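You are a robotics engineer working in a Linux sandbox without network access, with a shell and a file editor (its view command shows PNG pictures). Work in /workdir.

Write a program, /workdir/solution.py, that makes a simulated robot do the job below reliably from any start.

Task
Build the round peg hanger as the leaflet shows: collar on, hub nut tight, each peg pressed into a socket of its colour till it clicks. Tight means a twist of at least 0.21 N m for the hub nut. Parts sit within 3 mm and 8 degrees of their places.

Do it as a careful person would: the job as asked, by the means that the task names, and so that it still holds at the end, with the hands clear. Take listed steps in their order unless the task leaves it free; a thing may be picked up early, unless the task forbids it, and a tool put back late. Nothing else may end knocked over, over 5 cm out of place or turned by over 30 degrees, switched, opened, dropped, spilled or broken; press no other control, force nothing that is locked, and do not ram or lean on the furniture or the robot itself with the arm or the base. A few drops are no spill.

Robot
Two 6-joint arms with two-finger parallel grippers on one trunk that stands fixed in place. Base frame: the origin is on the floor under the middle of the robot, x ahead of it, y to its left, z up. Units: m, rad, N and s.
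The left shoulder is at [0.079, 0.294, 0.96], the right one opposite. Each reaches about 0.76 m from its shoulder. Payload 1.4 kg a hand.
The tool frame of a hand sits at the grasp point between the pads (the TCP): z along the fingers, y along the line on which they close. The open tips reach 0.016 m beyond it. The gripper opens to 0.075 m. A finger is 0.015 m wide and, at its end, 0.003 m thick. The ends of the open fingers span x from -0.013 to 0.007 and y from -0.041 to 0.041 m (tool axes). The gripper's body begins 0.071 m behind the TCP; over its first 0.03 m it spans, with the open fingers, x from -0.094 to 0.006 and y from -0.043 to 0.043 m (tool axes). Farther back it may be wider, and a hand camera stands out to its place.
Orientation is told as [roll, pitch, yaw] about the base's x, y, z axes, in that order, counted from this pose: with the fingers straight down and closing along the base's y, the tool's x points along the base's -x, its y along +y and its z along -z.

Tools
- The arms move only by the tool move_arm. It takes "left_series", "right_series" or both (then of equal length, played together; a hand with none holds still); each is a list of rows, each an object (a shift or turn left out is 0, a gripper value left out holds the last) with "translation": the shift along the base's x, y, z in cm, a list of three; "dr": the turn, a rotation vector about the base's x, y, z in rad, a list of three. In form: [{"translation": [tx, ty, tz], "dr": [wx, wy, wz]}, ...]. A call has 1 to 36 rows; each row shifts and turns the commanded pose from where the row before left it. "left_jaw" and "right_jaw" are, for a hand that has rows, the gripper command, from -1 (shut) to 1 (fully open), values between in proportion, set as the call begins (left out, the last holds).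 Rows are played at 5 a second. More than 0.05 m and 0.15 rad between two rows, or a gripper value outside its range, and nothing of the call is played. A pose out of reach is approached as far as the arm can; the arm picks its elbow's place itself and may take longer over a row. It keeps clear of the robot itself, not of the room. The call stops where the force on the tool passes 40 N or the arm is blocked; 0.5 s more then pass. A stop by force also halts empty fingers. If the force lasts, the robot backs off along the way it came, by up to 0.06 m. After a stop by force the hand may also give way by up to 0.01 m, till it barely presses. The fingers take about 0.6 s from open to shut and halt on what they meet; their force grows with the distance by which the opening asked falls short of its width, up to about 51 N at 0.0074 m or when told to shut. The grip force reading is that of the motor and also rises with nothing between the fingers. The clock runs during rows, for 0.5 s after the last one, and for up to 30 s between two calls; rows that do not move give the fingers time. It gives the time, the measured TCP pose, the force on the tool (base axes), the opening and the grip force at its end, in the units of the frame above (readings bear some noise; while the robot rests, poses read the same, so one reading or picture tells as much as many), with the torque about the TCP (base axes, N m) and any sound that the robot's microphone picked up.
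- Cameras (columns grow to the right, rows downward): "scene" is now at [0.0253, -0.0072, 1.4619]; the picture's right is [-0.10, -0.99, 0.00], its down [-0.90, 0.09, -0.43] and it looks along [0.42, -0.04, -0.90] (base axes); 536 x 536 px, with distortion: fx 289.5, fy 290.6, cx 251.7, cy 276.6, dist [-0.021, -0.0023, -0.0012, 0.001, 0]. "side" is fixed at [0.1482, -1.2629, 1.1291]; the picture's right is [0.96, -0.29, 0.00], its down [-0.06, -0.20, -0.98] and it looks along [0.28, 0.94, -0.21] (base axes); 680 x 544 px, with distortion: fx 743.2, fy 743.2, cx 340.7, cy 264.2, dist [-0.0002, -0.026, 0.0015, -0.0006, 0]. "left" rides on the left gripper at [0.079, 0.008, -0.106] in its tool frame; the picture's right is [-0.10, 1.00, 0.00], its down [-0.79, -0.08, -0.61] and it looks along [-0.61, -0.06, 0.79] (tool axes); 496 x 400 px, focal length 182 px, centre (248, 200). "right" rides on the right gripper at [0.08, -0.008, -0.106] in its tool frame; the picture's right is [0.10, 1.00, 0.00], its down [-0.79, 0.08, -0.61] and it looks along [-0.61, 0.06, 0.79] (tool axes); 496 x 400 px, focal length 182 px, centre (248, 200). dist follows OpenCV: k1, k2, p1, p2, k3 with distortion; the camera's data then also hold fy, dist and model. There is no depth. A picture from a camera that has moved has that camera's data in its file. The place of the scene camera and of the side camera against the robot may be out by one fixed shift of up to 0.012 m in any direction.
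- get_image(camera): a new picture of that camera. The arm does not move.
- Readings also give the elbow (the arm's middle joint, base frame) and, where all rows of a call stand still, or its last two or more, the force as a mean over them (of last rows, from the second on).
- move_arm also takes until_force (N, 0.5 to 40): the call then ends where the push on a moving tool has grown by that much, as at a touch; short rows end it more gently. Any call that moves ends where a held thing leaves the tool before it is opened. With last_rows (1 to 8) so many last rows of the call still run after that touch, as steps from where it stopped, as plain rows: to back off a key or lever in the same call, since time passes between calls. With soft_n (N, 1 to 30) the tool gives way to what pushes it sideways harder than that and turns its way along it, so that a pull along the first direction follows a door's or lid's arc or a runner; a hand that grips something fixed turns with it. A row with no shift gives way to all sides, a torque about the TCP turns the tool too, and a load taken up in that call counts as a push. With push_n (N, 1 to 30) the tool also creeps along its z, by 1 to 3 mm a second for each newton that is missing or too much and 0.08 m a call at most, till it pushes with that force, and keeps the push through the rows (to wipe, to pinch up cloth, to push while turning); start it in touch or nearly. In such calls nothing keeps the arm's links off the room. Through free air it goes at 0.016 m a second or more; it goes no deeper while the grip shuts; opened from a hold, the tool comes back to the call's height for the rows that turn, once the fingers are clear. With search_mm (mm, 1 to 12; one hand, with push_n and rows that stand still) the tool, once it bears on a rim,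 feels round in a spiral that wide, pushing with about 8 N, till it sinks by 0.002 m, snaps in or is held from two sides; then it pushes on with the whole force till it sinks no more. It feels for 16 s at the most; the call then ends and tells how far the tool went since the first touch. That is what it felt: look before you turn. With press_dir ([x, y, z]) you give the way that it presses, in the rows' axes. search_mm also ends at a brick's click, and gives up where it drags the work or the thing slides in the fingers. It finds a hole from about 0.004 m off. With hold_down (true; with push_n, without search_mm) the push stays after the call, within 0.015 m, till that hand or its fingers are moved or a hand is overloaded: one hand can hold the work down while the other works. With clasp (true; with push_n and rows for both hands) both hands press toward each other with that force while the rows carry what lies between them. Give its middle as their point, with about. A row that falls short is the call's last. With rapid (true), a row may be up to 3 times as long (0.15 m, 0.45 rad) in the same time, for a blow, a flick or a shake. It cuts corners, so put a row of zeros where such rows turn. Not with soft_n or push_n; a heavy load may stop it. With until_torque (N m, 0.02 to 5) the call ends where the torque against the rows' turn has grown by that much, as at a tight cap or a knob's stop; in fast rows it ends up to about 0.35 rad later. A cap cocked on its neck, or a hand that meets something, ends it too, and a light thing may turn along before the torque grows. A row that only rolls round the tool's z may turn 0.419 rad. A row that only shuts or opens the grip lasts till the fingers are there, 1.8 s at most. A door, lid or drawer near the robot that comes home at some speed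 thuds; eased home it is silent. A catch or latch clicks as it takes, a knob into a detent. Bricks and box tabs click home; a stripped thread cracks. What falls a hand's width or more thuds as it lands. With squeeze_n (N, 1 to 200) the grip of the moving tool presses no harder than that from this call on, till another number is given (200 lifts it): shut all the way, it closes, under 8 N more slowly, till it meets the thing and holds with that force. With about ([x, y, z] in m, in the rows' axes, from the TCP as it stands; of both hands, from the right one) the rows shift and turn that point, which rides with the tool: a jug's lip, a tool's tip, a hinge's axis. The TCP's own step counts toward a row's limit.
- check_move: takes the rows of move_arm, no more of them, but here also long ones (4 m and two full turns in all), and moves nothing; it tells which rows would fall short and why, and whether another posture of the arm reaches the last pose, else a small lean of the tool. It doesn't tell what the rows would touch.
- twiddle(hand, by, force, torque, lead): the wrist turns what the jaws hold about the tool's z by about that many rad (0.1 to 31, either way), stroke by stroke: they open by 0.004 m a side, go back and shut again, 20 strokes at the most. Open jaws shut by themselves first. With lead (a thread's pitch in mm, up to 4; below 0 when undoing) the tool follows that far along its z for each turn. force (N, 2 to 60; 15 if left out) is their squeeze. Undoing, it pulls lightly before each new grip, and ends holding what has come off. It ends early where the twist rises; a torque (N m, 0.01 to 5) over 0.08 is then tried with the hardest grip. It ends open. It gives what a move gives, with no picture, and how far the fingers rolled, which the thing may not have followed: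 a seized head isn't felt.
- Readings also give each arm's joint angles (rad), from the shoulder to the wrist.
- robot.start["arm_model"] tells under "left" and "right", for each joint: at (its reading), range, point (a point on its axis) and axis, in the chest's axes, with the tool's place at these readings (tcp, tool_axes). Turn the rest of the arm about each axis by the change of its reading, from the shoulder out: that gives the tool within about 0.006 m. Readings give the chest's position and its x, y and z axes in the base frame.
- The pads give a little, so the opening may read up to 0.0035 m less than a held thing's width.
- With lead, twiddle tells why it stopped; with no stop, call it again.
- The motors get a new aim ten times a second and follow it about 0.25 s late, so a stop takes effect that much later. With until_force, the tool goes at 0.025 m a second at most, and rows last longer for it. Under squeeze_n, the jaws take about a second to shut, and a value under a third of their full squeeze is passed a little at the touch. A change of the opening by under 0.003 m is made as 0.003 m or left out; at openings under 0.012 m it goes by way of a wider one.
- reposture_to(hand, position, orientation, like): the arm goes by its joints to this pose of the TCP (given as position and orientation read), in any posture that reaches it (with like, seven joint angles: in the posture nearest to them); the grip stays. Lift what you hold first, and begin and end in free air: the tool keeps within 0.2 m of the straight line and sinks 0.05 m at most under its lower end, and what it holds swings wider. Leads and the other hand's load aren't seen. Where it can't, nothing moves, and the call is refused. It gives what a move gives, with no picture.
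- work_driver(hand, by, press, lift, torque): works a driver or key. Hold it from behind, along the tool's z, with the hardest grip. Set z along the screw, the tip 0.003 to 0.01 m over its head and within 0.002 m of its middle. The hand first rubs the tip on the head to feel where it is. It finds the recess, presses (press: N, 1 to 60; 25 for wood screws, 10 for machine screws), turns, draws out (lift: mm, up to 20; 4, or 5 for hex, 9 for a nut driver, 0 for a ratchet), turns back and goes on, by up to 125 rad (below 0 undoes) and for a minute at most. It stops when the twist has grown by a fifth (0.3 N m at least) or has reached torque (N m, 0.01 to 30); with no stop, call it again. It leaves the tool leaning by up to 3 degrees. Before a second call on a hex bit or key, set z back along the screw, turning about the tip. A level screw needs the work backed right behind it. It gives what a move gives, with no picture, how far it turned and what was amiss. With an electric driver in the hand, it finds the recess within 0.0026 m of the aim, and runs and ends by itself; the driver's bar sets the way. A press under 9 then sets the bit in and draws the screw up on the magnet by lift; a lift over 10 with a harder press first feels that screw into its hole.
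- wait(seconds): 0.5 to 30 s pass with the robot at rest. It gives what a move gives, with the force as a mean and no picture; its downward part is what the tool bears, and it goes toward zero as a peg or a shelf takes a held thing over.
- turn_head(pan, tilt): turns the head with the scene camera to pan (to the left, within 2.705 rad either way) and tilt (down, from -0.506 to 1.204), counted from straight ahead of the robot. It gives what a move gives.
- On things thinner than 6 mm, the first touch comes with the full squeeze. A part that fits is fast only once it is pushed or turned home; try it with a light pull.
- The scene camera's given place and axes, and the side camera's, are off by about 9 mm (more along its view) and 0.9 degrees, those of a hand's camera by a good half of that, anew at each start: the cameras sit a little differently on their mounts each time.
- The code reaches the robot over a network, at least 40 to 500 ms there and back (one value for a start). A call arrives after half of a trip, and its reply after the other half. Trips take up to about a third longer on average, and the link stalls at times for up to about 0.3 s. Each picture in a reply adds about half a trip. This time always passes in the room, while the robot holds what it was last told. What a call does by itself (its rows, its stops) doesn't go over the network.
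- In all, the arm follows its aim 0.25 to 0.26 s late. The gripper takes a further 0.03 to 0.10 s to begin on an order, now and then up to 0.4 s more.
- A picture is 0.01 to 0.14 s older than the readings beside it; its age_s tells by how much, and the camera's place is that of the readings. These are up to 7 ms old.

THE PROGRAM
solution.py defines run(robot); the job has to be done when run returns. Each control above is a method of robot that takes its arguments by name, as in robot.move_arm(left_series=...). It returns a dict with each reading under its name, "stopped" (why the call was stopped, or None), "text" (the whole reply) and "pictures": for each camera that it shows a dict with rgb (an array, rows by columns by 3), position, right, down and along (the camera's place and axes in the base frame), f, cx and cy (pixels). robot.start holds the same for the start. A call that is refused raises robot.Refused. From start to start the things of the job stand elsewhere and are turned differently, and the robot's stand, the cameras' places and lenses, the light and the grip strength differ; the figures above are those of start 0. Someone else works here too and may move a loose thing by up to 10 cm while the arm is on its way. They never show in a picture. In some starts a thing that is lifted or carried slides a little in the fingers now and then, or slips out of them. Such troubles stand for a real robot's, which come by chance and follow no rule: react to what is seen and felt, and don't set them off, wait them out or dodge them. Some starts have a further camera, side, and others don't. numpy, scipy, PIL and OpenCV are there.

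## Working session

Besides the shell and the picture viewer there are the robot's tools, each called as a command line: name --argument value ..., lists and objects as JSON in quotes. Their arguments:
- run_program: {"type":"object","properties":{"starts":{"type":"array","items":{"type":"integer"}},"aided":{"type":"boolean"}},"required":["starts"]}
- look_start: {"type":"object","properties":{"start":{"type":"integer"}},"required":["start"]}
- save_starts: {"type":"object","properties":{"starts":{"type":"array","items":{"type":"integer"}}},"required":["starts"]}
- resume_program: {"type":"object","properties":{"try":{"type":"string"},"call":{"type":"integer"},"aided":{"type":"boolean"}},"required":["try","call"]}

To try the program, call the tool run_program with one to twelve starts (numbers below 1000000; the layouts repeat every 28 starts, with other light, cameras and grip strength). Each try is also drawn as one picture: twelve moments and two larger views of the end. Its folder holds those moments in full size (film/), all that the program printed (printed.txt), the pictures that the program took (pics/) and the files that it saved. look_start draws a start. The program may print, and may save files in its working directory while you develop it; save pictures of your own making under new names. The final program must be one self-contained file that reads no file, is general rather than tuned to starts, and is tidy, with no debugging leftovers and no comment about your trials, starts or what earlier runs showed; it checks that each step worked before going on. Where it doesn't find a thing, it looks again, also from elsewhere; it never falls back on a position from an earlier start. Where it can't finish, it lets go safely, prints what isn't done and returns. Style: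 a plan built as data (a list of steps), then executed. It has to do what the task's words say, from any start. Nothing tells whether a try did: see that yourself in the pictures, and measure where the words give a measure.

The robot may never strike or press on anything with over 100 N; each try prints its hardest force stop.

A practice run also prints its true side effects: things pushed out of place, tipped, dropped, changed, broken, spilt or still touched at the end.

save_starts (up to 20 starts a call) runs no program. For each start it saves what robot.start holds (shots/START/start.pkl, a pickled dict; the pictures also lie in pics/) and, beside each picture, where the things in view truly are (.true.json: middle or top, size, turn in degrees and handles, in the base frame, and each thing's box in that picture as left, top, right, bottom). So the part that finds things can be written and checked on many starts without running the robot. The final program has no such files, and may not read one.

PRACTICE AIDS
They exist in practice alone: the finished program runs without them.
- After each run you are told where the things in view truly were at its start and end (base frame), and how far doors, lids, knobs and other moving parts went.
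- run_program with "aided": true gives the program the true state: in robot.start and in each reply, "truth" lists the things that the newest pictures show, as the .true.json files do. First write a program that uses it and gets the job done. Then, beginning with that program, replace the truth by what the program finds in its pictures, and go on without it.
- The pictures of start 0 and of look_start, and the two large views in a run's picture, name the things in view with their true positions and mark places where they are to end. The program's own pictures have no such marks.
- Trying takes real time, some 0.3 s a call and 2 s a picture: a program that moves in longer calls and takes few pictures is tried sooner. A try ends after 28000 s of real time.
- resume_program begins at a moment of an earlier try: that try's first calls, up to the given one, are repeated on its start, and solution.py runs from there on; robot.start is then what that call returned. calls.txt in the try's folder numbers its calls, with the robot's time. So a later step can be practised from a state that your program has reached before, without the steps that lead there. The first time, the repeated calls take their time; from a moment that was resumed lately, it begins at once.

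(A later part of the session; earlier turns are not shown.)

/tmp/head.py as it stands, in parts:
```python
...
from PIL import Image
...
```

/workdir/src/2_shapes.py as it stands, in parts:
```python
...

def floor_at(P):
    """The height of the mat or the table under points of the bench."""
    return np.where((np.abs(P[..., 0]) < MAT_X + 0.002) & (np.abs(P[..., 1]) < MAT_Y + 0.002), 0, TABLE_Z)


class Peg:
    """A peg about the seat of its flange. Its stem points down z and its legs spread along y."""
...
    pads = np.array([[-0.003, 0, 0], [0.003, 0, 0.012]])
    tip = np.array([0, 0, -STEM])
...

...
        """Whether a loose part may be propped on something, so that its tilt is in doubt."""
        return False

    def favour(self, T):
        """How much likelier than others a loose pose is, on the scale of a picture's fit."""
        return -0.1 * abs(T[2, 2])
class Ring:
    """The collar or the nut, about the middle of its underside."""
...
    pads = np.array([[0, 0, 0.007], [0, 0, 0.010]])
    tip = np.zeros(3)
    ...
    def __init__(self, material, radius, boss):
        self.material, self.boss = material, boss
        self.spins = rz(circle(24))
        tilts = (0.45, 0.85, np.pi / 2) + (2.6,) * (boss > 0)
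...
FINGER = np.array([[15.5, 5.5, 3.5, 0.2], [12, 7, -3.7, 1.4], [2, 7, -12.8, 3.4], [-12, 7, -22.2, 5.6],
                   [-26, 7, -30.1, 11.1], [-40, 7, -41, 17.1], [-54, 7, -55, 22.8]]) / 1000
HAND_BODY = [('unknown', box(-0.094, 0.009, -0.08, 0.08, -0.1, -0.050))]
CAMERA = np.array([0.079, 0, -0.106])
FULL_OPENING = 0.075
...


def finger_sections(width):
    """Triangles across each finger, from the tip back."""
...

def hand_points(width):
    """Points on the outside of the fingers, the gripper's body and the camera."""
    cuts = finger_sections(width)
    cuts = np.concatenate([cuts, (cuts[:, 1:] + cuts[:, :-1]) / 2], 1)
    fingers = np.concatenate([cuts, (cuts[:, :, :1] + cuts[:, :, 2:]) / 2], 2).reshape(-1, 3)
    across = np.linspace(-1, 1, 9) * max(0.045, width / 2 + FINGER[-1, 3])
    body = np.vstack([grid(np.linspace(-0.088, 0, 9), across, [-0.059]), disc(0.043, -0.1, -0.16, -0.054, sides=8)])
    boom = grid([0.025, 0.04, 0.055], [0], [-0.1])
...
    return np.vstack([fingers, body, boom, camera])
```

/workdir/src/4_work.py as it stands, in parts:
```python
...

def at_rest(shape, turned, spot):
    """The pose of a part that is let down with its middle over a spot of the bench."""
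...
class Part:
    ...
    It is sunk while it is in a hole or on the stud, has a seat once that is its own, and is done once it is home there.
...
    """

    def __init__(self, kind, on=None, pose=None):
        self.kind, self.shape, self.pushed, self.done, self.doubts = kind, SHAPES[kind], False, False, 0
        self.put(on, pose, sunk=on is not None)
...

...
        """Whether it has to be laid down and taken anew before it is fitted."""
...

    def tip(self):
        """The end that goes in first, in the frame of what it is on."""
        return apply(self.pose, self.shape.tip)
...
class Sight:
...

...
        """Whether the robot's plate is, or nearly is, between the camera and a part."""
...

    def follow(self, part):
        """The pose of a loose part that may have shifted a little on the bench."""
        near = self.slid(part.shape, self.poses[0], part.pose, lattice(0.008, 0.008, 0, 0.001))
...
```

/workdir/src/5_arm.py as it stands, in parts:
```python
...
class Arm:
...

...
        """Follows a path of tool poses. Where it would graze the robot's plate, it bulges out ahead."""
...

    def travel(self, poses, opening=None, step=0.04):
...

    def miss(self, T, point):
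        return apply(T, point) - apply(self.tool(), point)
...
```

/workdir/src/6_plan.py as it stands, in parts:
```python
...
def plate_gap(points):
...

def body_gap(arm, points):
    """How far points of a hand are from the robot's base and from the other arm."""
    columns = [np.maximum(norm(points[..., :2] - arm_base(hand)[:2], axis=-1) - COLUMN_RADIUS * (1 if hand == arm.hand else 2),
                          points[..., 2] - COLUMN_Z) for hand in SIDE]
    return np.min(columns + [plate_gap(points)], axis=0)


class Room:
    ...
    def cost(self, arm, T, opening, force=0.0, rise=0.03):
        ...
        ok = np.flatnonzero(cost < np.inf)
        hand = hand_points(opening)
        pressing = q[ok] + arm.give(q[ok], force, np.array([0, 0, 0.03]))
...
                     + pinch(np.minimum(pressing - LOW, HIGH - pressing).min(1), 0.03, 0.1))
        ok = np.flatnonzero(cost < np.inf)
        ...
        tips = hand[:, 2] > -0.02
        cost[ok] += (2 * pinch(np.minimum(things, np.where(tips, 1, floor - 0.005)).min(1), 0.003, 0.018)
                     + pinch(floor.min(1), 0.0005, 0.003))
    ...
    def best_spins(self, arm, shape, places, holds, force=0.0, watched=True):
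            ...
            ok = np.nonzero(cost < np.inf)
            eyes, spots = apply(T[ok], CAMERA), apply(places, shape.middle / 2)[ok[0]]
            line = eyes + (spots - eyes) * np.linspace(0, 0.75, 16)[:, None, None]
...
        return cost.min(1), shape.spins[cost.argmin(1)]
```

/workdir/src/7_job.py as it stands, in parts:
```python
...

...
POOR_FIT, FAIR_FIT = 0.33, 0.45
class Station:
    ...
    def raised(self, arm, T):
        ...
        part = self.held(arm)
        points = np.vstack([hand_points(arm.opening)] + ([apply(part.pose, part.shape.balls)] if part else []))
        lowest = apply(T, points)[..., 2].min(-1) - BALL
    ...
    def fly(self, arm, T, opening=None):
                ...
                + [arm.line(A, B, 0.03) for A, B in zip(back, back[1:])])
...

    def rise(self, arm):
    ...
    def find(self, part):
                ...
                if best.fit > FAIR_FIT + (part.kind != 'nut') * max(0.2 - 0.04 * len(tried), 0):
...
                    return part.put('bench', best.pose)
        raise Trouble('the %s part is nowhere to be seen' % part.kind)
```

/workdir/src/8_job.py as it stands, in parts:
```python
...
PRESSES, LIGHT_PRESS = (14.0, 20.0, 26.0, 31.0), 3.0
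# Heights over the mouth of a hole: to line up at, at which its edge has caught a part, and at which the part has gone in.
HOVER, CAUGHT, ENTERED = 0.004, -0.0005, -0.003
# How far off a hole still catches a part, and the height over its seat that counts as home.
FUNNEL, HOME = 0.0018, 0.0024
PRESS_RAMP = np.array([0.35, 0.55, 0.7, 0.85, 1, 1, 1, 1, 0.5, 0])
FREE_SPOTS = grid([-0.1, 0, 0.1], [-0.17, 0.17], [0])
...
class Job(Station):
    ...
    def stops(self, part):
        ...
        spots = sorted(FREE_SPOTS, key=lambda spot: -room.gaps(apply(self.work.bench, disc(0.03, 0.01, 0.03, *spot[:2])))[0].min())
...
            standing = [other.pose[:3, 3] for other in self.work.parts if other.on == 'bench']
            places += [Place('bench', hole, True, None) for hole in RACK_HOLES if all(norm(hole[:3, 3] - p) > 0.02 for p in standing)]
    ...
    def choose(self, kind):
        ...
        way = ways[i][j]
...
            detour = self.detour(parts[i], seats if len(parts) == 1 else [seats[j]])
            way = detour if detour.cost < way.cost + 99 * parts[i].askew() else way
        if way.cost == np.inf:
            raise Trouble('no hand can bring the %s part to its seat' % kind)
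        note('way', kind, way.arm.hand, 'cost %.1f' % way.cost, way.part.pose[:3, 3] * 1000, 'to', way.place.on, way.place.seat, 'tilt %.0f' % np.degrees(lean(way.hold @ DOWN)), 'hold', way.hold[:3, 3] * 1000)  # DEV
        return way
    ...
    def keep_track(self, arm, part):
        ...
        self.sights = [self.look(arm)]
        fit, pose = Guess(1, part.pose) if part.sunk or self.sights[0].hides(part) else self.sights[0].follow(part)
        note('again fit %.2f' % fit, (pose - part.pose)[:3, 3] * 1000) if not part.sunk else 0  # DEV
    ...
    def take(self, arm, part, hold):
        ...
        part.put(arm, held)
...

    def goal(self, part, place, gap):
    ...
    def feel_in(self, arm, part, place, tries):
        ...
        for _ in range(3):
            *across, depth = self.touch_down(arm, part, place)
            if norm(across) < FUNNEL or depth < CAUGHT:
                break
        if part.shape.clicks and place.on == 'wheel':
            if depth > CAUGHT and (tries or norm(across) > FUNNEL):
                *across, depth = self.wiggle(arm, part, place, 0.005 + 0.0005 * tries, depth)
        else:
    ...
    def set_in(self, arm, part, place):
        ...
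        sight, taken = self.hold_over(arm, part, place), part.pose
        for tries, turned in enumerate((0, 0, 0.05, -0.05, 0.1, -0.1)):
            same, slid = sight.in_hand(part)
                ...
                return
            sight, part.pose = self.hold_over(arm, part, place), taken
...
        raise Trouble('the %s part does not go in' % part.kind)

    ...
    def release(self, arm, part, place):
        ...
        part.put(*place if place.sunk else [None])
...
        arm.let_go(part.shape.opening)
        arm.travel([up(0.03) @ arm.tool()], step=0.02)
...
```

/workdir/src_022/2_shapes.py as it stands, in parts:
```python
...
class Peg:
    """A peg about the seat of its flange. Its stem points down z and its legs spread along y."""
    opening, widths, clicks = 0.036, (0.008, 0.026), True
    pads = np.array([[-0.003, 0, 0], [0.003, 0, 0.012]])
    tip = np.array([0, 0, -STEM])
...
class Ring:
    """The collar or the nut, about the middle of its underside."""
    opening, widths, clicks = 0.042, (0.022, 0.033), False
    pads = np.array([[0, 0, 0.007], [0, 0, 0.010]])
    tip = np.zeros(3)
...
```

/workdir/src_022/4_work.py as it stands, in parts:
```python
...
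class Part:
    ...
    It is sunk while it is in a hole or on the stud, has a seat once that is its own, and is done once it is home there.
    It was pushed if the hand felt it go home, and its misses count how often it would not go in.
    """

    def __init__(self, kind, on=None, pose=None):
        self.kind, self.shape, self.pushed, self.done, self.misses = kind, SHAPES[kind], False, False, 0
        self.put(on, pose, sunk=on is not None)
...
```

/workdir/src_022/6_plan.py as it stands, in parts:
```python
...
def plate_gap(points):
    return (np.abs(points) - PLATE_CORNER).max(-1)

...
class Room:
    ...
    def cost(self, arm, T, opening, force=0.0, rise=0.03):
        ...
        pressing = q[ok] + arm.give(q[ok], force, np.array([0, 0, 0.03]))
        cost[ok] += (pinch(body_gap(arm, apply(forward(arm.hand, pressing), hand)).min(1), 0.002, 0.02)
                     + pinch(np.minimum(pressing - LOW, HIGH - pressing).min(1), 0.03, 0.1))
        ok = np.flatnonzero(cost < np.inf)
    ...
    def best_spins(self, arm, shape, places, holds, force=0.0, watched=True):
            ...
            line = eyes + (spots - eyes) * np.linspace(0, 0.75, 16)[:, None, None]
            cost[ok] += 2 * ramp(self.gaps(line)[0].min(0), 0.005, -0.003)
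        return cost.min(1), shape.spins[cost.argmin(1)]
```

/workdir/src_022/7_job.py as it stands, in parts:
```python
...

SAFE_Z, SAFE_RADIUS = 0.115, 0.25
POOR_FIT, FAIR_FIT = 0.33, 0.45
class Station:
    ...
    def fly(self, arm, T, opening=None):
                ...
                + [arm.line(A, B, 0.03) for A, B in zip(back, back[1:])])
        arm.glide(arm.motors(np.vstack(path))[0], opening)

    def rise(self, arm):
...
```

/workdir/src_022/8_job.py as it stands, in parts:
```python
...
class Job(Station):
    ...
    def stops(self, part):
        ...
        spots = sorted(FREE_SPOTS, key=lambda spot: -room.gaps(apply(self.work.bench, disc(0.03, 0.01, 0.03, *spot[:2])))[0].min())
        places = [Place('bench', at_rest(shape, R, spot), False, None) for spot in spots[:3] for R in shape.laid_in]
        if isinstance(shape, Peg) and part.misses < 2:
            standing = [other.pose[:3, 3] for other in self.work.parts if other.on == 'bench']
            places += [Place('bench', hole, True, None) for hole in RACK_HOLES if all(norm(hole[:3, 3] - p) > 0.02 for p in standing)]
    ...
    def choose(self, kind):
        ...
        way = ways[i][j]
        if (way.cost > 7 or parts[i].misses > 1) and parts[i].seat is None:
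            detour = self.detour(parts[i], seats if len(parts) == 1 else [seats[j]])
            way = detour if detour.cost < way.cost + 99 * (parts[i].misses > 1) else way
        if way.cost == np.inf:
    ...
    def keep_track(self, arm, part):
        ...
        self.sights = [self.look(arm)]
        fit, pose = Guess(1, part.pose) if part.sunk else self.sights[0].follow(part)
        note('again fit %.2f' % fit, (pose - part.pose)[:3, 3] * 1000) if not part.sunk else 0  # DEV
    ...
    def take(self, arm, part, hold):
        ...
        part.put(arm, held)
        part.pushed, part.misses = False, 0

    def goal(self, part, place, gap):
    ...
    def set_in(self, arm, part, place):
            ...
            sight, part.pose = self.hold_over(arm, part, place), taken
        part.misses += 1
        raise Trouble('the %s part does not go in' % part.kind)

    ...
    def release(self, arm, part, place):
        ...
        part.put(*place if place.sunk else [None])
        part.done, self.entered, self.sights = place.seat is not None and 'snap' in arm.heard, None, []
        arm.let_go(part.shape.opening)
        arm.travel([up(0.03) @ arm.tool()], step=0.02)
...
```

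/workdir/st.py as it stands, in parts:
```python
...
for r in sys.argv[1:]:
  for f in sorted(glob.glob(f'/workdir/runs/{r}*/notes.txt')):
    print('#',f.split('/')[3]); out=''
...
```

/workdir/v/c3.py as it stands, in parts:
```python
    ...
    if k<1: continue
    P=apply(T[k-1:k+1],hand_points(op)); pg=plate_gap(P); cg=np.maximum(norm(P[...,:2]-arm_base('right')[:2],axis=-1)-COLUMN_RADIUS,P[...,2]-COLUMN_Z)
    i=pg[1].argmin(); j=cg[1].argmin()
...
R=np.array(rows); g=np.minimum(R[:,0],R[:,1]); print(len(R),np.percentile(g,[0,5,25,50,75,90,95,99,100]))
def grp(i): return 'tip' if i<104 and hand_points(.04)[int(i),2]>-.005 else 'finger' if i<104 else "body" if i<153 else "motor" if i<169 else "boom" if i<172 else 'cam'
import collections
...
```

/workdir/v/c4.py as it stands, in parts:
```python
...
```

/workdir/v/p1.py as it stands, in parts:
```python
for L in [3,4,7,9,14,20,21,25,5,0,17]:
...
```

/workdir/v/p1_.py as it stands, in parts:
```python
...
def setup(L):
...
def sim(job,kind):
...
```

```bash
cd /workdir && cat > v/e1.py <<'EOF'
exec(open('v/ed.py').read())
S,W,A,P,J7,J8='src/2_shapes.py','src/4_work.py','src/5_arm.py','src/6_plan.py','src/7_job.py','src/8_job.py'
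sub(S, "grid([-0.011, 0.011], [-0.016, 0.016], [-0.012, 0.009])", "grid([-0.015, 0.015], [-0.019, 0.019], [-0.016, 0.012])")
sub(S, "np.linspace(-1, 1, 7) * max", "np.linspace(-1, 1, 9) * max")
sub(S, "np.linspace(-0.088, 0, 7), across", "np.linspace(-0.088, 0, 9), across")
between(S, "# The robot's own base", "def finger_sections", """# The robot's own base: the corners of its plate, and the columns that bear the arms.
PLATE_ENDS, COLUMN_RADIUS, COLUMN_Z = np.array([[-0.3, -0.434, 0.79], [0.166, 0.434, 0.861]]), 0.07, 1.1
PLATE = [('unknown', grid(*(PLATE_ENDS + [[0], [0.008]]).T))]


""")
sub(P, "    return (np.abs(points) - PLATE_CORNER).max(-1)", "    return np.maximum(PLATE_ENDS[0] - points, points - PLATE_ENDS[1]).max(-1)")
sub(P, """    columns = [np.maximum(norm(points[..., :2] - arm_base(hand)[:2], axis=-1) - COLUMN_RADIUS * (1 if hand == arm.hand else 2),
                          points[..., 2] - COLUMN_Z) for hand in SIDE]
    return np.min(columns + [plate_gap(points)], axis=0)
""", """    columns = [np.maximum(norm(points[..., :2] - arm_base(hand)[:2], axis=-1) - COLUMN_RADIUS * (1 if hand == arm.hand else 2),
                          points[..., 2] - COLUMN_Z) for hand in SIDE]
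    return np.min(columns + [plate_gap(points)], axis=0)
""")
sub(P, """        cost[ok] += (pinch(body_gap(arm, apply(forward(arm.hand, pressing), hand)).min(1), 0.002, 0.02)
""", """        cost[ok] += (2 * pinch(body_gap(arm, apply(forward(arm.hand, pressing), hand)).min(1), 0.002, 0.03)
""")
sub(P, """            cost[ok] += 2 * ramp(self.gaps(line)[0].min(0), 0.005, -0.003)
""", """            cost[ok] += 2 * ramp(np.minimum(self.gaps(line)[0], plate_gap(line)).min(0), 0.005, -0.003)
""")
# paths keep off the plate
sub(A, """    def travel(self, poses, opening=None, step=0.04):
        path = np.vstack([self.line(A, B, step) for A, B in zip([self.tool()] + poses, poses)])
        self.glide(self.motors(path)[0], opening)
""", """    def follow(self, path, opening=None):
        \"\"\"Follows a path of tool poses. Where it would graze the robot's plate, it bulges out ahead.\"\"\"
        paths = self.motors(shift(grid(np.arange(0, 0.031, 0.002), [0], [0]))[:, None] @ path)[0]
        gaps = plate_gap(apply(forward(self.hand, paths), hand_points(max(self.opening, opening or 0)))).min(-1)
        enough = np.where(np.arange(len(path)) < len(path) - 1, 0.008, 0.001)
        self.glide(paths[np.minimum(gaps, enough).argmax(0), np.arange(len(path))], opening)

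    def travel(self, poses, opening=None, step=0.04):
        self.follow(np.vstack([self.line(A, B, step) for A, B in zip([self.tool()] + poses, poses)]), opening)
""")
sub(J7, "        arm.glide(arm.motors(np.vstack(path))[0], opening)\n", "        arm.follow(np.vstack(path), opening)\n")
sub(J7, "SAFE_Z, SAFE_RADIUS = 0.115, 0.25", "SAFE_Z, SAFE_RADIUS = 0.12, 0.25")
# hidden parts
sub(W, """    def follow(self, part):
""", """    def hides(self, part):
        \"\"\"Whether the robot's plate is, or nearly is, between the camera and a part.\"\"\"
        middle = apply(self.view.told @ self.poses[0] @ part.pose, part.shape.middle)
        return plate_gap(np.linspace(self.view.told[:3, 3], middle, 60)).min() < 0.006

    def follow(self, part):
""")
sub(J8, "Guess(1, part.pose) if part.sunk else", "Guess(1, part.pose) if part.sunk or self.sights[0].hides(part) else")
# leaning rings are laid down first
sub(S, "    opening, widths, clicks = 0.036, (0.008, 0.026), True\n", "    opening, widths, clicks, patience = 0.036, (0.008, 0.026), True, 2\n")
sub(S, "    opening, widths, clicks = 0.042, (0.022, 0.033), False\n", "    opening, widths, clicks, patience = 0.042, (0.022, 0.033), False, 1\n")
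sub(S, """    def favour(self, T):
        \"\"\"How much likelier""", """    def leans(self, T):
        \"\"\"Whether a loose part may be propped on something, so that its tilt is in doubt.\"\"\"
        return False

    def favour(self, T):
        \"\"\"How much likelier""")
sub(S, """    def favour(self, T):
        return 0.07 * (T[2, 2] > 0.9999) -""", """    def leans(self, T):
        return bool(0.25 < abs(T[2, 2]) < 0.9999 or np.ptp(floor_at(apply(T, disc(0.018, 0, RING_HEIGHT)))))

    def favour(self, T):
        return 0.07 * (T[2, 2] > 0.9999 and not self.leans(T)) -""")
between(W, "def floor_at", "def at_rest", "")
sub(S, "class Peg:", '''def floor_at(P):
    """The height of the mat or the table under points of the bench."""
    return np.where((np.abs(P[..., 0]) < MAT_X + 0.002) & (np.abs(P[..., 1]) < MAT_Y + 0.002), 0, TABLE_Z)


class Peg:''')
sub(W, """    It was pushed if the hand felt it go home, and its misses count how often it would not go in.
""", """    It was pushed if the hand felt it go home. Its doubts count the reasons to think that the hand holds it askew.
""")
sub(W, "self.done, self.misses = kind", "self.done, self.doubts = kind")
sub(W, """    def tip(self):
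""", """    def askew(self):
        \"\"\"Whether it has to be laid down and taken anew before it is fitted.\"\"\"
        return self.doubts >= self.shape.patience

    def tip(self):
""")
sub(J7, "                    return part.put('bench', best.pose)\n", "                    part.doubts = int(part.shape.leans(best.pose))\n                    return part.put('bench', best.pose)\n")
sub(J8, """        places = [Place('bench', at_rest(shape, R, spot), False, None) for spot in spots[:3] for R in shape.laid_in]
        if isinstance(shape, Peg) and part.misses < 2:
""", """        places = [Place('bench', up(gap) @ at_rest(shape, R, spot), False, None) for spot in spots[:3] for R in shape.laid_in
                  for gap in (0, 0.003, 0.007)[:3 if isinstance(part.on, Arm) else 1]]
        if isinstance(shape, Peg) and not part.askew():
""")
sub(J8, """        if (way.cost > 7 or parts[i].misses > 1) and parts[i].seat is None:
""", """        if (way.cost > 7 or parts[i].askew()) and parts[i].seat is None:
""")
sub(J8, "99 * (parts[i].misses > 1)", "99 * parts[i].askew()")
sub(J8, "        part.pushed, part.misses = False, 0\n", "        part.pushed = False\n")
sub(J8, "        part.misses += 1\n", "        part.doubts += 1\n")
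sub(J8, "        part.done, self.entered, self.sights = place.seat is not None and 'snap' in arm.heard, None, []\n",
        "        part.done, part.doubts = place.seat is not None and 'snap' in arm.heard, 0\n        self.entered, self.sights = None, []\n")
EOF
python3 v/e1.py && sed -i "s/p.put('bench',shift(tr\[p.kind\]-centre(L))@rz(a)@ry(t)@shift(-p.shape.middle))/p.put('bench',shift(tr[p.kind]-centre(L))@rz(a)@ry(t)@shift(-p.shape.middle)); p.doubts=int(p.shape.leans(p.pose))/; s/job.active=way.arm; way.part.put(\*way.place);/job.active=way.arm; way.part.put(*way.place); way.part.doubts=0;/; s/for L in \[3,4,7,9,14,20,21,25,5,0,17\]/for L in range(28)/" v/p1_.py && ./off.sh v/p1_.py
```

```text
0 [ 0.54 -0.1 ] cR-25:2 nR25:4>nR15:1  1.6
1 [ 0.39 -0.1 ] cL15:2 nR-0:1  0.5
2 [0.49 0.  ] cL-20:2 nR10:1  0.3
3 [0.39 0.  ] cL-30:6>cR5:2 nR-20:3>nR-0:0  3.8
4 [0.54 0.  ] cL-30:2 nR-30:1  0.3
5 [ 0.39 -0.15] cR-10:2 nR-0:0  0.4
6 [0.49 0.  ] cL20:2 nR-20:1  0.3
7 [0.39 0.  ] cL5:2 nR-70:7>nL45:2  1.5
8 [ 0.39 -0.05] cL5:2 nR-0:3>nR-0:0  1.7
9 [0.49 0.  ] cL20:2 nR80:7>nR-55:2  1.4
10 [0.39 0.  ] cL25:3 nR-0:3>nR-0:0  1.7
11 [0.49 0.  ] cL15:2 nR15:1  0.4
12 [ 0.44 -0.1 ] cR5:2 nR10:0  0.4
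13 [ 0.44 -0.15] cR5:2 nR-0:3>nR-0:0  1.6
14 [ 0.34 -0.05] cL25:2 nR-15:3>nL-0:1  2.0
15 [ 0.49 -0.1 ] cR-15:2 nR5:3>nR-0:0  1.6
16 [ 0.39 -0.1 ] cL15:2 nR-0:1  0.5
17 [ 0.49 -0.1 ] cL-45:7>cL-35:2 nR-0:3>nR-0:0  2.5
18 [ 0.39 -0.1 ] cL15:2 nR-0:1  0.5
19 [0.44 0.  ] cL10:2 nR-0:1  0.4
20 [0.49 0.05] cL5:2 nR-0:3>nR-25:1  1.7
21 [ 0.34 -0.15] cR20:2 NXXX  0.3
22 [ 0.39 -0.05] cL5:2 nR5:3>nR-0:0  1.7
23 [ 0.54 -0.1 ] cR-40:3 nR10:3>nR15:1  1.6
24 [0.49 0.  ] cL-35:6>cL-30:2 nR-0:4>nR15:1  2.4
25 [ 0.39 -0.15] cR10:2 nR-5:3>nR-0:0  1.2
26 [ 0.49 -0.05] cR20:2 nR10:1  0.3
27 [ 0.39 -0.1 ] cR10:2 nR15:1  0.4
```

```bash
cd /workdir && cat > v/e1.py <<'EOF'
exec(open('v/ed.py').read())
sub('src/2_shapes.py', "        return bool(0.25 < abs(T[2, 2]) < 0.9999 or np.ptp(floor_at(apply(T, disc(0.018, 0, RING_HEIGHT)))))\n",
"        beside_mat = floor_at(apply(T, self.middle)) < floor_at(apply(T, disc(0.018, 0, RING_HEIGHT))).max()\n        return bool(beside_mat or 0.25 < abs(T[2, 2]) < 0.9999)\n")
EOF
python3 v/e1.py && cat > v/c5.py <<'EOF'
exec(open('v/p1_.py').read().split('for L in')[0])
job=setup(21); nut=job.work.parts[1]; job.work.parts[0].put('wheel',SEATS[0][1],True,0); arm=job.arms[1]; room=Room(job.work,nut); sh=nut.shape
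W=job.work.where(nut); hand=hand_points(sh.opening)
for pad in (0,1):
 for spin in (165,180,195,210,225,135,150):
  for tilt in (60,65,70,75):
    T=W@rz(np.radians(spin))@hold_at(sh.grip_z,0,np.radians(tilt),sh.pads[pad]); pts=apply(T,hand); b=body_gap(arm,pts); th,fl=room.gaps(pts); i=b.argmin(); j=th.argmin()
    if min(b.min(),th.min())>0: print(pad,spin,tilt,'cost %.1f'%room.cost(arm,T[None],sh.opening)[0],'z',T[:3,2],'body %.0f'%(b[i]*1000),hand[i]*1000,'things %.0f'%(th[j]*1000),hand[j]*1000,'floor %.0f'%(fl.min()*1000))
EOF
./off.sh v/c5.py; sed -i 's/for spin in (165,180,195,210,225,135,150)/for spin in range(0,360,15)/; s/for tilt in (60,65,70,75)/for tilt in (60,65,70,75,80,-60,-65,-70,-75)/' v/c5.py; ./off.sh v/c5.py
```

```text
(no output)
```

```bash
cd /workdir && sed -i 's/if min(b.min(),th.min())>0:/if min(b.min(),th.min())>-.004 and fl.min()>-.002:/' v/c5.py; ./off.sh v/c5.py; cat off.sh; grep -n "def plate_gap" -A3 src/6_plan.py
```

```text
0 150 -75 cost inf z [-0.37  0.48 -0.79] body -3 [ 64. -19. -94.] things -4 [-88.   -33.75 -59.  ] floor -0
0 165 -60 cost inf z [-0.19  0.22 -0.96] body -3 [ 94.  19. -94.] things -1 [-88. -45. -59.] floor 3
0 165 -65 cost inf z [-0.27  0.23 -0.93] body 3 [ 64. -19. -94.] things -2 [-77. -45. -59.] floor 3
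0 165 -70 cost inf z [-0.35  0.24 -0.9 ] body 5 [ 64. -19. -94.] things -3 [-66.   0. -59.] floor 4
0 180 -65 cost inf z [-0.29  0.   -0.96] body -2 [ 94.  19. -94.] things -2 [-66.  -22.5 -59. ] floor 7
0 180 -70 cost inf z [-0.37  0.   -0.93] body 7 [ 94.  19. -94.] things -3 [-66.  -22.5 -59. ] floor 6
0 180 -75 cost inf z [-0.45  0.   -0.89] body 12 [ 64. -19. -94.] things -3 [-66.  -22.5 -59. ] floor 5
0 195 -70 cost inf z [-0.35 -0.24 -0.9 ] body -3 [ 94.  19. -94.] things -1 [-55. -45. -59.] floor 4
0 195 -75 cost inf z [-0.43 -0.25 -0.87] body 6 [ 64.  19. -94.] things -2 [-55. -45. -59.] floor 4
0 210 -75 cost inf z [-0.37 -0.48 -0.79] body -3 [ 64.  19. -94.] things 6 [-88.  45. -59.] floor -0
1 150 -70 cost inf z [-0.29  0.47 -0.83] body -1 [ 64. -19. -94.] things -3 [-88.   -33.75 -59.  ] floor 3
1 165 -60 cost inf z [-0.19  0.22 -0.96] body -2 [ 94.  19. -94.] things -2 [-88. -45. -59.] floor 6
1 165 -65 cost inf z [-0.27  0.23 -0.93] body 6 [ 64. -19. -94.] things -0 [-77. -45. -59.] floor 6
1 165 -70 cost inf z [-0.35  0.24 -0.9 ] body 8 [ 64. -19. -94.] things -3 [-77. -45. -59.] floor 4
1 180 -65 cost inf z [-0.29  0.   -0.96] body -2 [ 94.  19. -94.] things -2 [-66.  -22.5 -59. ] floor 10
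1 180 -70 cost inf z [-0.37  0.   -0.93] body 8 [ 94.  19. -94.] things -3 [-66.  -22.5 -59. ] floor 9
1 180 -75 cost inf z [-0.45  0.   -0.89] body 15 [ 64. -19. -94.] things -1 [-66.  -22.5 -59. ] floor 7
1 195 -70 cost inf z [-0.35 -0.24 -0.9 ] body -2 [ 94.  19. -94.] things -2 [-55. -45. -59.] floor 4
1 195 -75 cost inf z [-0.43 -0.25 -0.87] body 9 [ 94.  19. -94.] things -3 [-55. -45. -59.] floor 3
1 210 -75 cost inf z [-0.37 -0.48 -0.79] body -1 [ 94.  19. -94.] things 5 [-88.  45. -59.] floor 2
#!/bin/bash
# off.sh test.py [args]: run a test offline with the sources
cd /workdir; f=$1; shift
cat src/[1-9]_*.py dev/sol.py dev/head.py $f > v/_off_$$.py; python3 v/_off_$$.py "$@"; rm v/_off_$$.py
24:def plate_gap(points):
25-    return np.maximum(PLATE_ENDS[0] - points, points - PLATE_ENDS[1]).max(-1)
26-
27-
```

```bash
cd /workdir && grep -n "hand_points\|CAMERA" src/*.py | cut -c1-170 && cat > v/e1.py <<'EOF'
exec(open('v/ed.py').read())
S,W,A,P,J7,J8='src/2_shapes.py','src/4_work.py','src/5_arm.py','src/6_plan.py','src/7_job.py','src/8_job.py'
sub(S,"CAMERA = np.array([0.079, 0, -0.106])","CAMERA = {hand: np.array([0.079, 0.008 * side, -0.106]) for hand, side in SIDE.items()}")
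sub(S,"def hand_points(width):","def hand_points(hand, width):")
sub(S,"CAMERA + grid([-0.015, 0.015], [-0.019, 0.019], [-0.016, 0.012])","CAMERA[hand] + grid([-0.015, 0.015], [-0.014, 0.014], [-0.016, 0.012])")
sub(S,"self.spins = rz(circle(24))","self.spins = rz(circle(36))")
sub(A,"hand_points(max(","hand_points(self.hand, max(")
sub(P,"hand_points(opening)","hand_points(arm.hand, opening)")
sub(P,"apply(T[ok], CAMERA)","apply(T[ok], CAMERA[arm.hand])")
sub(J7,"hand_points(arm.opening)","hand_points(arm.hand, arm.opening)")
EOF
python3 v/e1.py; sed -i 's/hand_points(sh.opening)/hand_points("right",sh.opening)/; s/range(0,360,15)/range(0,360,10)/; s/>-.004 and/>.002 and/; s/-70,-75)/-70,-75,-80)/' v/c5.py; ./off.sh v/c5.py; ./off.sh v/p1_.py
```

```text
src/2_shapes.py:137:CAMERA = np.array([0.079, 0, -0.106])
src/2_shapes.py:154:def hand_points(width):
src/2_shapes.py:162:    camera = CAMERA + grid([-0.015, 0.015], [-0.019, 0.019], [-0.016, 0.012])
src/5_arm.py:144:        gaps = plate_gap(apply(forward(self.hand, paths), hand_points(max(self.opening, opening or 0)))).min(-1)
src/6_plan.py:59:        hand = hand_points(opening)
src/6_plan.py:92:            eyes, spots = apply(T[ok], CAMERA), apply(places, shape.middle / 2)[ok[0]]
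src/7_job.py:21:        points = np.vstack([hand_points(arm.opening)] + ([apply(part.pose, part.shape.balls)] if part else []))
1 210 -75 cost inf z [-0.37 -0.48 -0.79] body 4 [ 94.   6. -94.] things 5 [-88.  45. -59.] floor 2
0 [ 0.54 -0.1 ] cR-25:2 nR-45:1  0.4
1 [ 0.39 -0.1 ] cL15:2 nR-0:1  0.7
2 [0.49 0.  ] cL-20:2 nR-20:1  0.5
3 [0.39 0.  ] cL-30:3 nR-20:3>nL-0:1  3.4
4 [0.54 0.  ] cL-30:2 nR-30:1  0.3
5 [ 0.39 -0.15] cR-10:2 nR-0:0  0.5
6 [0.49 0.  ] cL20:2 nR-20:1  0.5
7 [0.39 0.  ] cL5:2 nR-60:4  0.4
8 [ 0.39 -0.05] cL5:2 nR-15:1  0.6
9 [0.49 0.  ] cL-30:3 nR80:7>nR-55:1  2.6
10 [0.39 0.  ] cL-20:3 nR-0:1  0.5
11 [0.49 0.  ] cL15:2 nR-20:1  0.4
12 [ 0.44 -0.1 ] cR5:2 nR10:0  0.6
13 [ 0.44 -0.15] cR5:2 nR-0:0  0.5
14 [ 0.34 -0.05] cL20:2 nR-15:3>nR-10:1  3.3
15 [ 0.49 -0.1 ] cR15:2 nR-0:0  0.5
16 [ 0.39 -0.1 ] cR20:2 nR-0:0  0.7
17 [ 0.49 -0.1 ] cL-40:3 nR-0:1  0.3
18 [ 0.39 -0.1 ] cL15:2 nR-0:1  0.7
19 [0.44 0.  ] cL10:2 nR-0:1  0.6
20 [0.49 0.05] cL15:2 nR-0:3>nR-25:1  2.5
21 [ 0.34 -0.15] cR20:2 NXXX  0.4
22 [ 0.39 -0.05] cL5:2 nR10:1  0.6
23 [ 0.54 -0.1 ] cR-40:3 nR10:1  0.3
24 [0.49 0.  ] cL-30:3 nR-20:1  0.2
25 [ 0.39 -0.15] cR5:2 nR-0:3>nR-0:0  1.8
26 [ 0.49 -0.05] cR20:2 nR5:1  0.5
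27 [ 0.39 -0.1 ] cR10:2 nR15:1  0.6
```

```bash
cd /workdir && cat > v/e1.py <<'EOF'
exec(open('v/ed.py').read())
S='src/2_shapes.py'
sub(S,"[-54, 7, -55, 22.8]]) / 1000","[-54, 7, -55, 22.8], [-60, 7, -85, 23]]) / 1000")
between(S,"    cuts = finger_sections(width)\n    cuts = np.conc","    boom =","""    cuts = finger_sections(width)
    cuts = np.concatenate([cuts, (cuts[:, 1:] + cuts[:, :-1]) / 2], 1)
    fingers = np.vstack([cuts[:, :, 1], *np.linspace(cuts[:, :, 0], cuts[:, :, 2], 4)]).reshape(-1, 3)
    body = np.vstack([grid(np.linspace(-0.094, 0.006, 10), spread(0.044, 0.011), [-0.068]), disc(0.043, -0.1, -0.16, -0.054, sides=8)])
""")
EOF
python3 v/e1.py; ./off.sh v/c5.py; ./off.sh v/p1_.py | grep -E "^(3|7|9|14|20|21|25) "; time ./off.sh v/p2_.py; sed -i 's/hand_points(op)/hand_points("right",op)/g; s/hand_points(.04)/hand_points("right",.04)/; s/i<104/i<150/g; s/i<153/i<240/; s/i<169/i<256/; s/i<172/i<259/; s/\[:169\]/[:256]/' v/c3.py; ./off.sh v/c3.py | head -15
```

```text
3 [0.39 0.  ] cL-35:2 nR-20:3>nL-0:1  4.3
7 [0.39 0.  ] cL5:2 nR-60:4  0.6
9 [0.49 0.  ] cL-30:3 nR80:7>nR-55:1  3.4
14 [ 0.34 -0.05] cL20:2 nR-15:3>nR-10:1  4.3
20 [0.49 0.05] cL15:2 nR-0:3>nR-25:1  3.2
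21 [ 0.34 -0.15] cR20:2 NXXX  0.6
25 [ 0.39 -0.15] cR5:2 nR-0:3>nR-0:0  2.3
0 0.54 -0.1 yR-45:7 bR-35:2 bL-40:5
1 0.39 -0.1 
2 0.49 0.0 yL-65f:4
3 0.39 0.0 
4 0.54 0.0 RXXX RXXX RXXX RXXX YXXX YXXX YXXX YXXX bR-45:8
5 0.39 -0.15 
8 0.39 -0.05 
12 0.44 -0.1 
13 0.44 -0.15 
14 0.34 -0.05 rL25:3 bL15f:2
15 0.49 -0.1 yR-35:2
19 0.44 0.0 
20 0.49 0.05 yL-40:5 bR-40:4
21 0.34 -0.15 bR-0:2
26 0.49 -0.05 rR-45:2 yR-40:6
every row is in reach
656 [-39.92 -11.67  -4.63  -3.25  -1.99  -0.77   1.    10.32  14.82]
column cam 76 [-40. -15.  -9.  -5.  -2.   4.]
column motor 3 [-11.  -8.  -6.  -3.  -1.  -0.]
column tip 1 [-3. -3. -3. -3. -3. -3.]
plate body face 47 [-8. -5. -3. -2. -1. 15.]
plate body top 13 [-1.  1.  3.  7. 10. 11.]
plate boom face 1 [-5. -5. -5. -5. -5. -5.]
plate cam face 22 [-12.  -5.  -4.  -1.   1.   5.]
plate cam top 14 [-15. -11.  -9.  -7.  -4.   1.]
plate finger face 231 [-7. -4. -3. -2. -1. 14.]
plate finger top 31 [-6. -4. -3. -2.  0. 11.]
plate motor face 7 [-12.  -7.  -5.  -3.  -1.  -0.]
plate tip face 166 [-7. -4. -3. -2. -1.  2.]
plate tip top 44 [-5. -4. -3. -2. -0.  3.]
real	0m22.813s
user	0m22.265s
sys	0m0.526s
```

```bash
cd /workdir && cat > v/c6.py <<'EOF'
# gaps (new hand model) of the poses at which parts were really gripped / pressed
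import re
for r in sys.argv[1:]:
    D=load(r); last={n:b for c,n,b in D['sights']}
    lines=open(glob.glob(f'runs/{r}*/notes.txt')[0]).read().split('\n')
    for l in lines:
        w=l.split()
        if len(w)>3 and w[2] in('grip','off'):
            n=int(w[0])
            if n not in last: continue
            s=pickle.loads(last[n])
            for p in s.work.parts: p.shape=SHAPES[p.kind]
            T=s.tool(); arm=s.arm
            if w[2]=='off' and float(re.sub(r'[\[\]]',' ',l).split()[5])>1: continue
            part=min((p for p in s.work.parts if p.on is not None),key=lambda p:norm(apply(s.work.where(p),[0,0,p.shape.grip_z])-T[:3,3]) if p.on is not arm else -1)
            if w[2]=='off': T=up(-.008)@T
            room=Room(s.work,part); h=hand_points(arm.hand,part.shape.opening); th,fl=room.gaps(apply(T,h)); j=th.argmin()
            if th[j]<.005: print(r[-3:],n,w[2],part.kind,'things %.0f'%(th[j]*1000),h[j]*1000,'at',apply(inv(s.work.bench)@T,h[j])*1000)
EOF
./off.sh v/c6.py 022_start140 022_start144 022_start160 022_start166 022_start149 022_start154 022_start142
```

```text
140 38 off collar things 0 [  7. -20.  12.] at [  3.17 -20.52   7.45]
140 533 off yellow things -3 [ 64.   6. -94.] at [-12.59  68.45  87.44]
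140 536 off yellow things -3 [ 64.   6. -94.] at [-11.67  68.96  88.14]
140 667 off blue things 2 [ 94.  -6. -94.] at [-79.77 102.45  74.25]
140 670 off blue things 2 [ 94.  -6. -94.] at [-80.9  102.72  66.81]
144 34 off collar things 0 [ 7. 20. 12.] at [ 6.23 19.67  6.91]
144 490 off red things -4 [ 94.  -6. -94.] at [ 3.81  5.54 38.47]
144 518 off red things -5 [ 94.  -6. -94.] at [ 6.29 11.03 38.25]
144 522 off red things -3 [ 94.  -6. -94.] at [ 1.22  6.75 40.58]
144 525 off red things -3 [ 94.  -6. -94.] at [ 5.21  0.39 32.72]
144 528 off red things -4 [ 94.  -6. -94.] at [ 4.48  2.29 33.98]
160 41 off collar things -1 [ -0.1  -20.    13.75] at [ 15.96 -10.16   8.28]
166 40 off collar things 1 [-0.1  20.   13.75] at [17.56  7.99 10.35]
166 428 off red things 4 [ 94.  -6. -94.] at [-15.3   -6.7   47.93]
149 38 off collar things 0 [ 7. 20. 12.] at [18.9   5.07  6.65]
154 37 off collar things 1 [ 3.5 20.  15.5] at [-19.73  -5.27   9.45]
142 44 off collar things 0 [ 7. 20. 12.] at [ 5.51 19.73  7.54]
```

```bash
cd /workdir && cat > v/e1.py <<'EOF'
exec(open('v/ed.py').read())
S='src/2_shapes.py'
sub(S,"CAMERA[hand] + grid([-0.015, 0.015], [-0.014, 0.014], [-0.016, 0.012])","CAMERA[hand] + apply(ry(-0.66), lattice(0.0115, 0.0115, 0.0115, 0.0115))")
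sub('src/6_plan.py',"floor - 0.005)).min(1), 0.003, 0.018)","floor - 0.005)).min(1), 0.0015, 0.018)")
EOF
python3 v/e1.py; sed -i 's/>.002 and/>-.001 and/' v/c5.py; ./off.sh v/c5.py; ./off.sh v/p1_.py | grep -E "^(3|7|9|14|20|21|25) "; time ./off.sh v/p2_.py; ./off.sh v/c3.py | grep cam | head -3
```

```text
0 200 -70 cost 3.5 z [-0.34 -0.32 -0.89] body 4 [  95.14    3.5  -108.03] things 3 [-49.56 -44.   -68.  ] floor 3
0 200 -75 cost inf z [-0.42 -0.33 -0.85] body 9 [  55.    0. -100.] things -0 [-49.56 -44.   -68.  ] floor 3
0 200 -80 cost inf z [-0.49 -0.34 -0.8 ] body 14 [ 81.03   3.5  -89.86] things -0 [-49.56 -44.   -68.  ] floor 1
1 200 -70 cost 3.4 z [-0.34 -0.32 -0.89] body 4 [  95.14    3.5  -108.03] things 3 [-49.56 -44.   -68.  ] floor 5
1 200 -75 cost inf z [-0.42 -0.33 -0.85] body 12 [  55.    0. -100.] things 1 [-49.56 -44.   -68.  ] floor 5
1 200 -80 cost inf z [-0.49 -0.34 -0.8 ] body 16 [ 81.03   3.5  -89.86] things 1 [-49.56 -44.   -68.  ] floor 4
3 [0.39 0.  ] cL-35:2 nR-20:3>nL-0:1  4.8
7 [0.39 0.  ] cL5:2 nR-60:3  0.6
9 [0.49 0.  ] cL-30:2 nR50:5  0.3
14 [ 0.34 -0.05] cL25:2 nR-15:3>nR-10:1  4.5
20 [0.49 0.05] cL10:2 nR-0:3>nR-25:1  3.2
21 [ 0.34 -0.15] cR25:2 nR70:12>nR-60:1  2.6
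25 [ 0.39 -0.15] cR5:2 nR-0:3>nR-0:0  2.6
0 0.54 -0.1 yR-45:4 bR-35:3 bL-40:2
1 0.39 -0.1 
2 0.49 0.0 yL-65f:3
3 0.39 0.0 
4 0.54 0.0 rL-55:6 yR-70:13>yL-45:5 bR-45:5
5 0.39 -0.15 
8 0.39 -0.05 
12 0.44 -0.1 
13 0.44 -0.15 
14 0.34 -0.05 rL30:3 bL15f:2
15 0.49 -0.1 yR-40:2
19 0.44 0.0 
20 0.49 0.05 yL-40:5 bL-45:3
21 0.34 -0.15 rR5:2 bR15f:2
26 0.49 -0.05 yR-45:3
column cam 68 [-36. -13.  -6.  -3.  -0.   7.]
plate cam face 21 [-8. -4.  0.  3.  3.  4.]
plate cam top 22 [-14. -10.  -8.  -6.  -1.   3.]
real	0m22.488s
user	0m21.973s
sys	0m0.560s
```

```bash
cd /workdir && cat > v/c7.py <<'EOF'
import re
out=[]
for d in sorted(glob.glob('runs/022*')):
    if '165' in d: continue
    D=load(d+'/log.pkl'); calls={m['call']+1 for m in D['moves'] if m['who']=='touch_down'}
    for l in open(d+'/notes.txt'):
        w=re.sub(r'[\[\]]',' ',l).split()
        if len(w)>5 and w[2]=='off' and int(w[0]) in calls: out.append((int(d[-3:]),int(w[0]),*map(float,w[3:6])))
A=np.array(out); print(len(A),np.percentile(A[:,4],[0,5,25,50,75,90,95,99,100])); print(A[np.argsort(-A[:,4])[:12]])
EOF
./off.sh v/c7.py; python3 st.py 022_start144 022_start140 | cut -c1-150
```

```text
187 [-6.8 -4.2 -1.3 -0.9 -0.5  0.4  0.7  1.5  4.2]
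[[144.  502.    3.6  -0.2   4.2]
 [144.   65.    2.9   1.5   1.5]
 [144.  516.    5.8  -2.6   1.5]
 [144.   71.    2.    1.    1.4]
 [144.   77.    1.7   0.9   1.4]
 [144.   89.    1.8   1.3   1.1]
 [140.  408.    0.9   0.8   1. ]
 [144.  522.   -0.4   0.2   1. ]
 [144.  773.    2.7   2.1   0.7]
 [144.  779.    2.5   1.5   0.7]
 [144.  767.    4.5   2.5   0.7]
 [160.  583.    1.5   0.4   0.6]]
# 022_start144
 find0.93 find0.91
15 colL t30 c1.9>0 .(-1,1,-5.0) P3(-0,-0,-31.3)=0.2  h1.2/0.59 find0.88 find0.91
44 nutR t30 c1.2>1 .........W.W......(-1,-1,-0.0)W(-2,-2,-7.4) P3(-2,-2,-7.4)=1.1  h-0.2/0.59
312 whiR t45 c0.6>19 (-1,-1,-1.0)(-0,-2,0.5)(0,-0,0.8)(1,-1,-0.3) P14S h0.8/0.61
340 whiL t40 c0.5>14 (-0,-1,0.0).(-0,-0,-0.4) P14S h1.6/0.55
365 whiL t30 c0.1>15 ....(1,-0,-0.4) P14S h1.6/0.62
393 whiR t30 c0.4>18 ..(-1,-1,-0.8) P14S h3.2/0.41
419 whiR t30 c0.1>17 (-1,-0,0.5)...(0,-0,-1.2) P14S h0.8/0.55
448 whiL t30 c0.4>16 ..(1,-1,-0.4) P14S h2.0/0.61
475 redL t55 c2.2>2 (2,2,-2.2).............(4,1,-1.4).. P14(4,-4,-3.3)=6.7  P20(4,-3,-3.7)=6.3  P26S h1.2/0.78
533 redL t20 c0.0>5 ...(0,0,-1.6) P20S h1.6/0.76
561 redL t50 c0.5>11 ..(0,0,-0.2)(1,-0,-1.6) P14S h1.2/0.81
589 redL t20 c0.0>8 ..(0,-0,-1.5) P14S h1.2/0.78
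614 yelR t70 c13.3>None (3,-4,-0.5)..(1,1,-0.6)W(-1,-1,-10.5) P3(-1,1,-10.3)=-0.3 
642 yelL t45 c7.5>3 (-1,1,-0.6)(-1,1,-0.5)(0,1,-0.7) P14S h2.0/0.69
668 yelR t35 c0.4>12 ...(-1,0,-0.7) P14S h1.2/0.74
695 yelR t55 c0.6>6 ....(0,-0,-1.2) P14S h0.0/0.68
723 yelR t20 c0.0>9 ..(0,0,-1.4) P14S h1.2/0.71
747 bluR t45 c7.3>13 ..(4,2,0.7)(2,1,0.7).(3,2,0.7).(1,1,0.8)(2,2,0.7)W. P14S h0.8/0.65
786 bluL t35 c0.4>4 ..(2,-1,0.5)(-1,-1,0.1)..(-0,0,-0.8) P14S h1.2/0.74
819 bluR t20 c0.3>10 .(-0,-1,-1.4) P14S h1.2/0.58
844 bluL t20 c0.3>7 .(0,-1,-1.4) P14S h1.2/0.65
# 022_start140
 find0.84 find0.88
15 colR t30 c2.2>0 ..(-1,-1,-2.7)W(-1,-1,-6.9) P3(-1,-1,-31.4)=0.1  h-0.4/0.46 find0.85 find0.86
60 nutR t45 c1.2>1 .(1,-0,-2.0)W(1,0,-7.8) P3(1,1,-7.8)=0.7  h-0.2/0.61
234 whiR t35 c0.4>19 ..(0,0,-0.5) P14S h2.4/0.52
257 whiR t40 c0.2>14 ..(1,1,-0.2) P14(1,-0,-1.3)=8.7  P20S h1.2/0.53
285 whiR t35 c0.1>18  slid0.33/0.45(-8.4,3.7,-220.)....(-0,0,-1.2) P14S h2.8/0.37
314 whiL t35 c0.5>15 ..(2,-1,-0.7) P14S h1.2/0.51
338 whiL t35 c0.1>16  slid0.43/0.54(-12.5,11.,195.)..(0,-1,-1.0) P14S h1.6/0.53
362 whiL t45 c0.5>17 .(0,-0,-1.2) P14S h1.6/0.56
384 redR t45 c1.0>2  slid0.42/0.53(-3.2,-9.6,320.)(-2,-3,-0.0)(-2,-1,0.2)(-2,-1,0.2).. P14(10,1,-0.2)=9.8  slid0.33/0.44(-8.5,2.7,-80.)..(1,-0,-0.5)W(
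432 redR t55 c0.7>11 (-4,-2,0.3).(-1,-0,-0.7) P20S h0.0/0.84
458 redL t30 c0.4>5 .(-0,0,-0.9) P14S h0.8/0.79
481 redL t25 c0.0>8 ..(0,0,-1.1) P14S h0.4/0.75
506 yelR t45 c8.0>3 .(-2,-0,-0.2)(-1,0,0.9)(-0,-0,-0.7) P14(6,-1,-6.3)=3.7  P20(6,-1,-6.6)=3.4  P26S h1.6/0.67
541 yelR t25 c0.0>12 ..(2,-0,0.1) P20(-0,-0,-1.4)=8.6  P26S h0.8/0.75
569 yelR t25 c0.0>6 ..(0,2,-1.2) P20S h1.2/0.74
593 yelR t20 c0.0>9 ..(0,-0,-0.9) P14S h1.6/0.74
616 bluR t35 c1.5>13 (-3,3,0.7)..(2,0,-0.0)(2,0,-0.1).(0,-1,-0.9) P14S h0.4/0.78
649 bluL t40 c0.9>4 .(1,0,-0.6) P14(-0,-1,-7.5)=2.5  P20S h0.0/0.76
675 bluR t20 c0.3>10 ....(-0,-0,-1.0) P14S h0.8/0.67
703 bluL t20 c0.3>7 ..(1,-1,-0.7) P14S h0.4/0.73
```

```bash
cd /workdir && cat > v/e1.py <<'EOF'
exec(open('v/ed.py').read())
J8='src/8_job.py'
sub(J8,"""            *across, depth = self.touch_down(arm, part, place)
            if norm(across) < FUNNEL or depth < CAUGHT:
""","""            *across, depth = self.touch_down(arm, part, place)
            if depth > EARLY:
                part.pose = inv(arm.tool()) @ up(-depth) @ self.work.where(part)
                return False
            if norm(across) < FUNNEL or depth < CAUGHT:
""")
sub(J8,"""# Heights over the mouth of a hole: to line up at, at which its edge has caught a part, and at which the part has gone in.
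HOVER, CAUGHT, ENTERED = 0.004, -0.0005, -0.003
""","""# Heights over the mouth of a hole: to line up at, at which its edge has caught a part, and at which the part has gone in.
HOVER, CAUGHT, ENTERED = 0.004, -0.0005, -0.003
# A part that touches down this high over the mouth has slid down between the fingers.
EARLY = 0.005
""")
sub(J8,"""            sight, part.pose = self.hold_over(arm, part, place), taken
""","""            sight = self.hold_over(arm, part, place)
            part.pose = taken = ry(-turned) @ part.pose
""")
sub(J8,"""enumerate((0, 0, 0.05, -0.05, 0.1, -0.1)):""","""enumerate((0, 0, 0.05, -0.05, 0.1, -0.1)[:3 * part.shape.patience]):""")
EOF
python3 v/e1.py; echo "PLAN = PLAN[:3] + PLAN[-1:]" > dev/short.py; ./build.sh dev/short.py
```

```text
1869 solution.py
```

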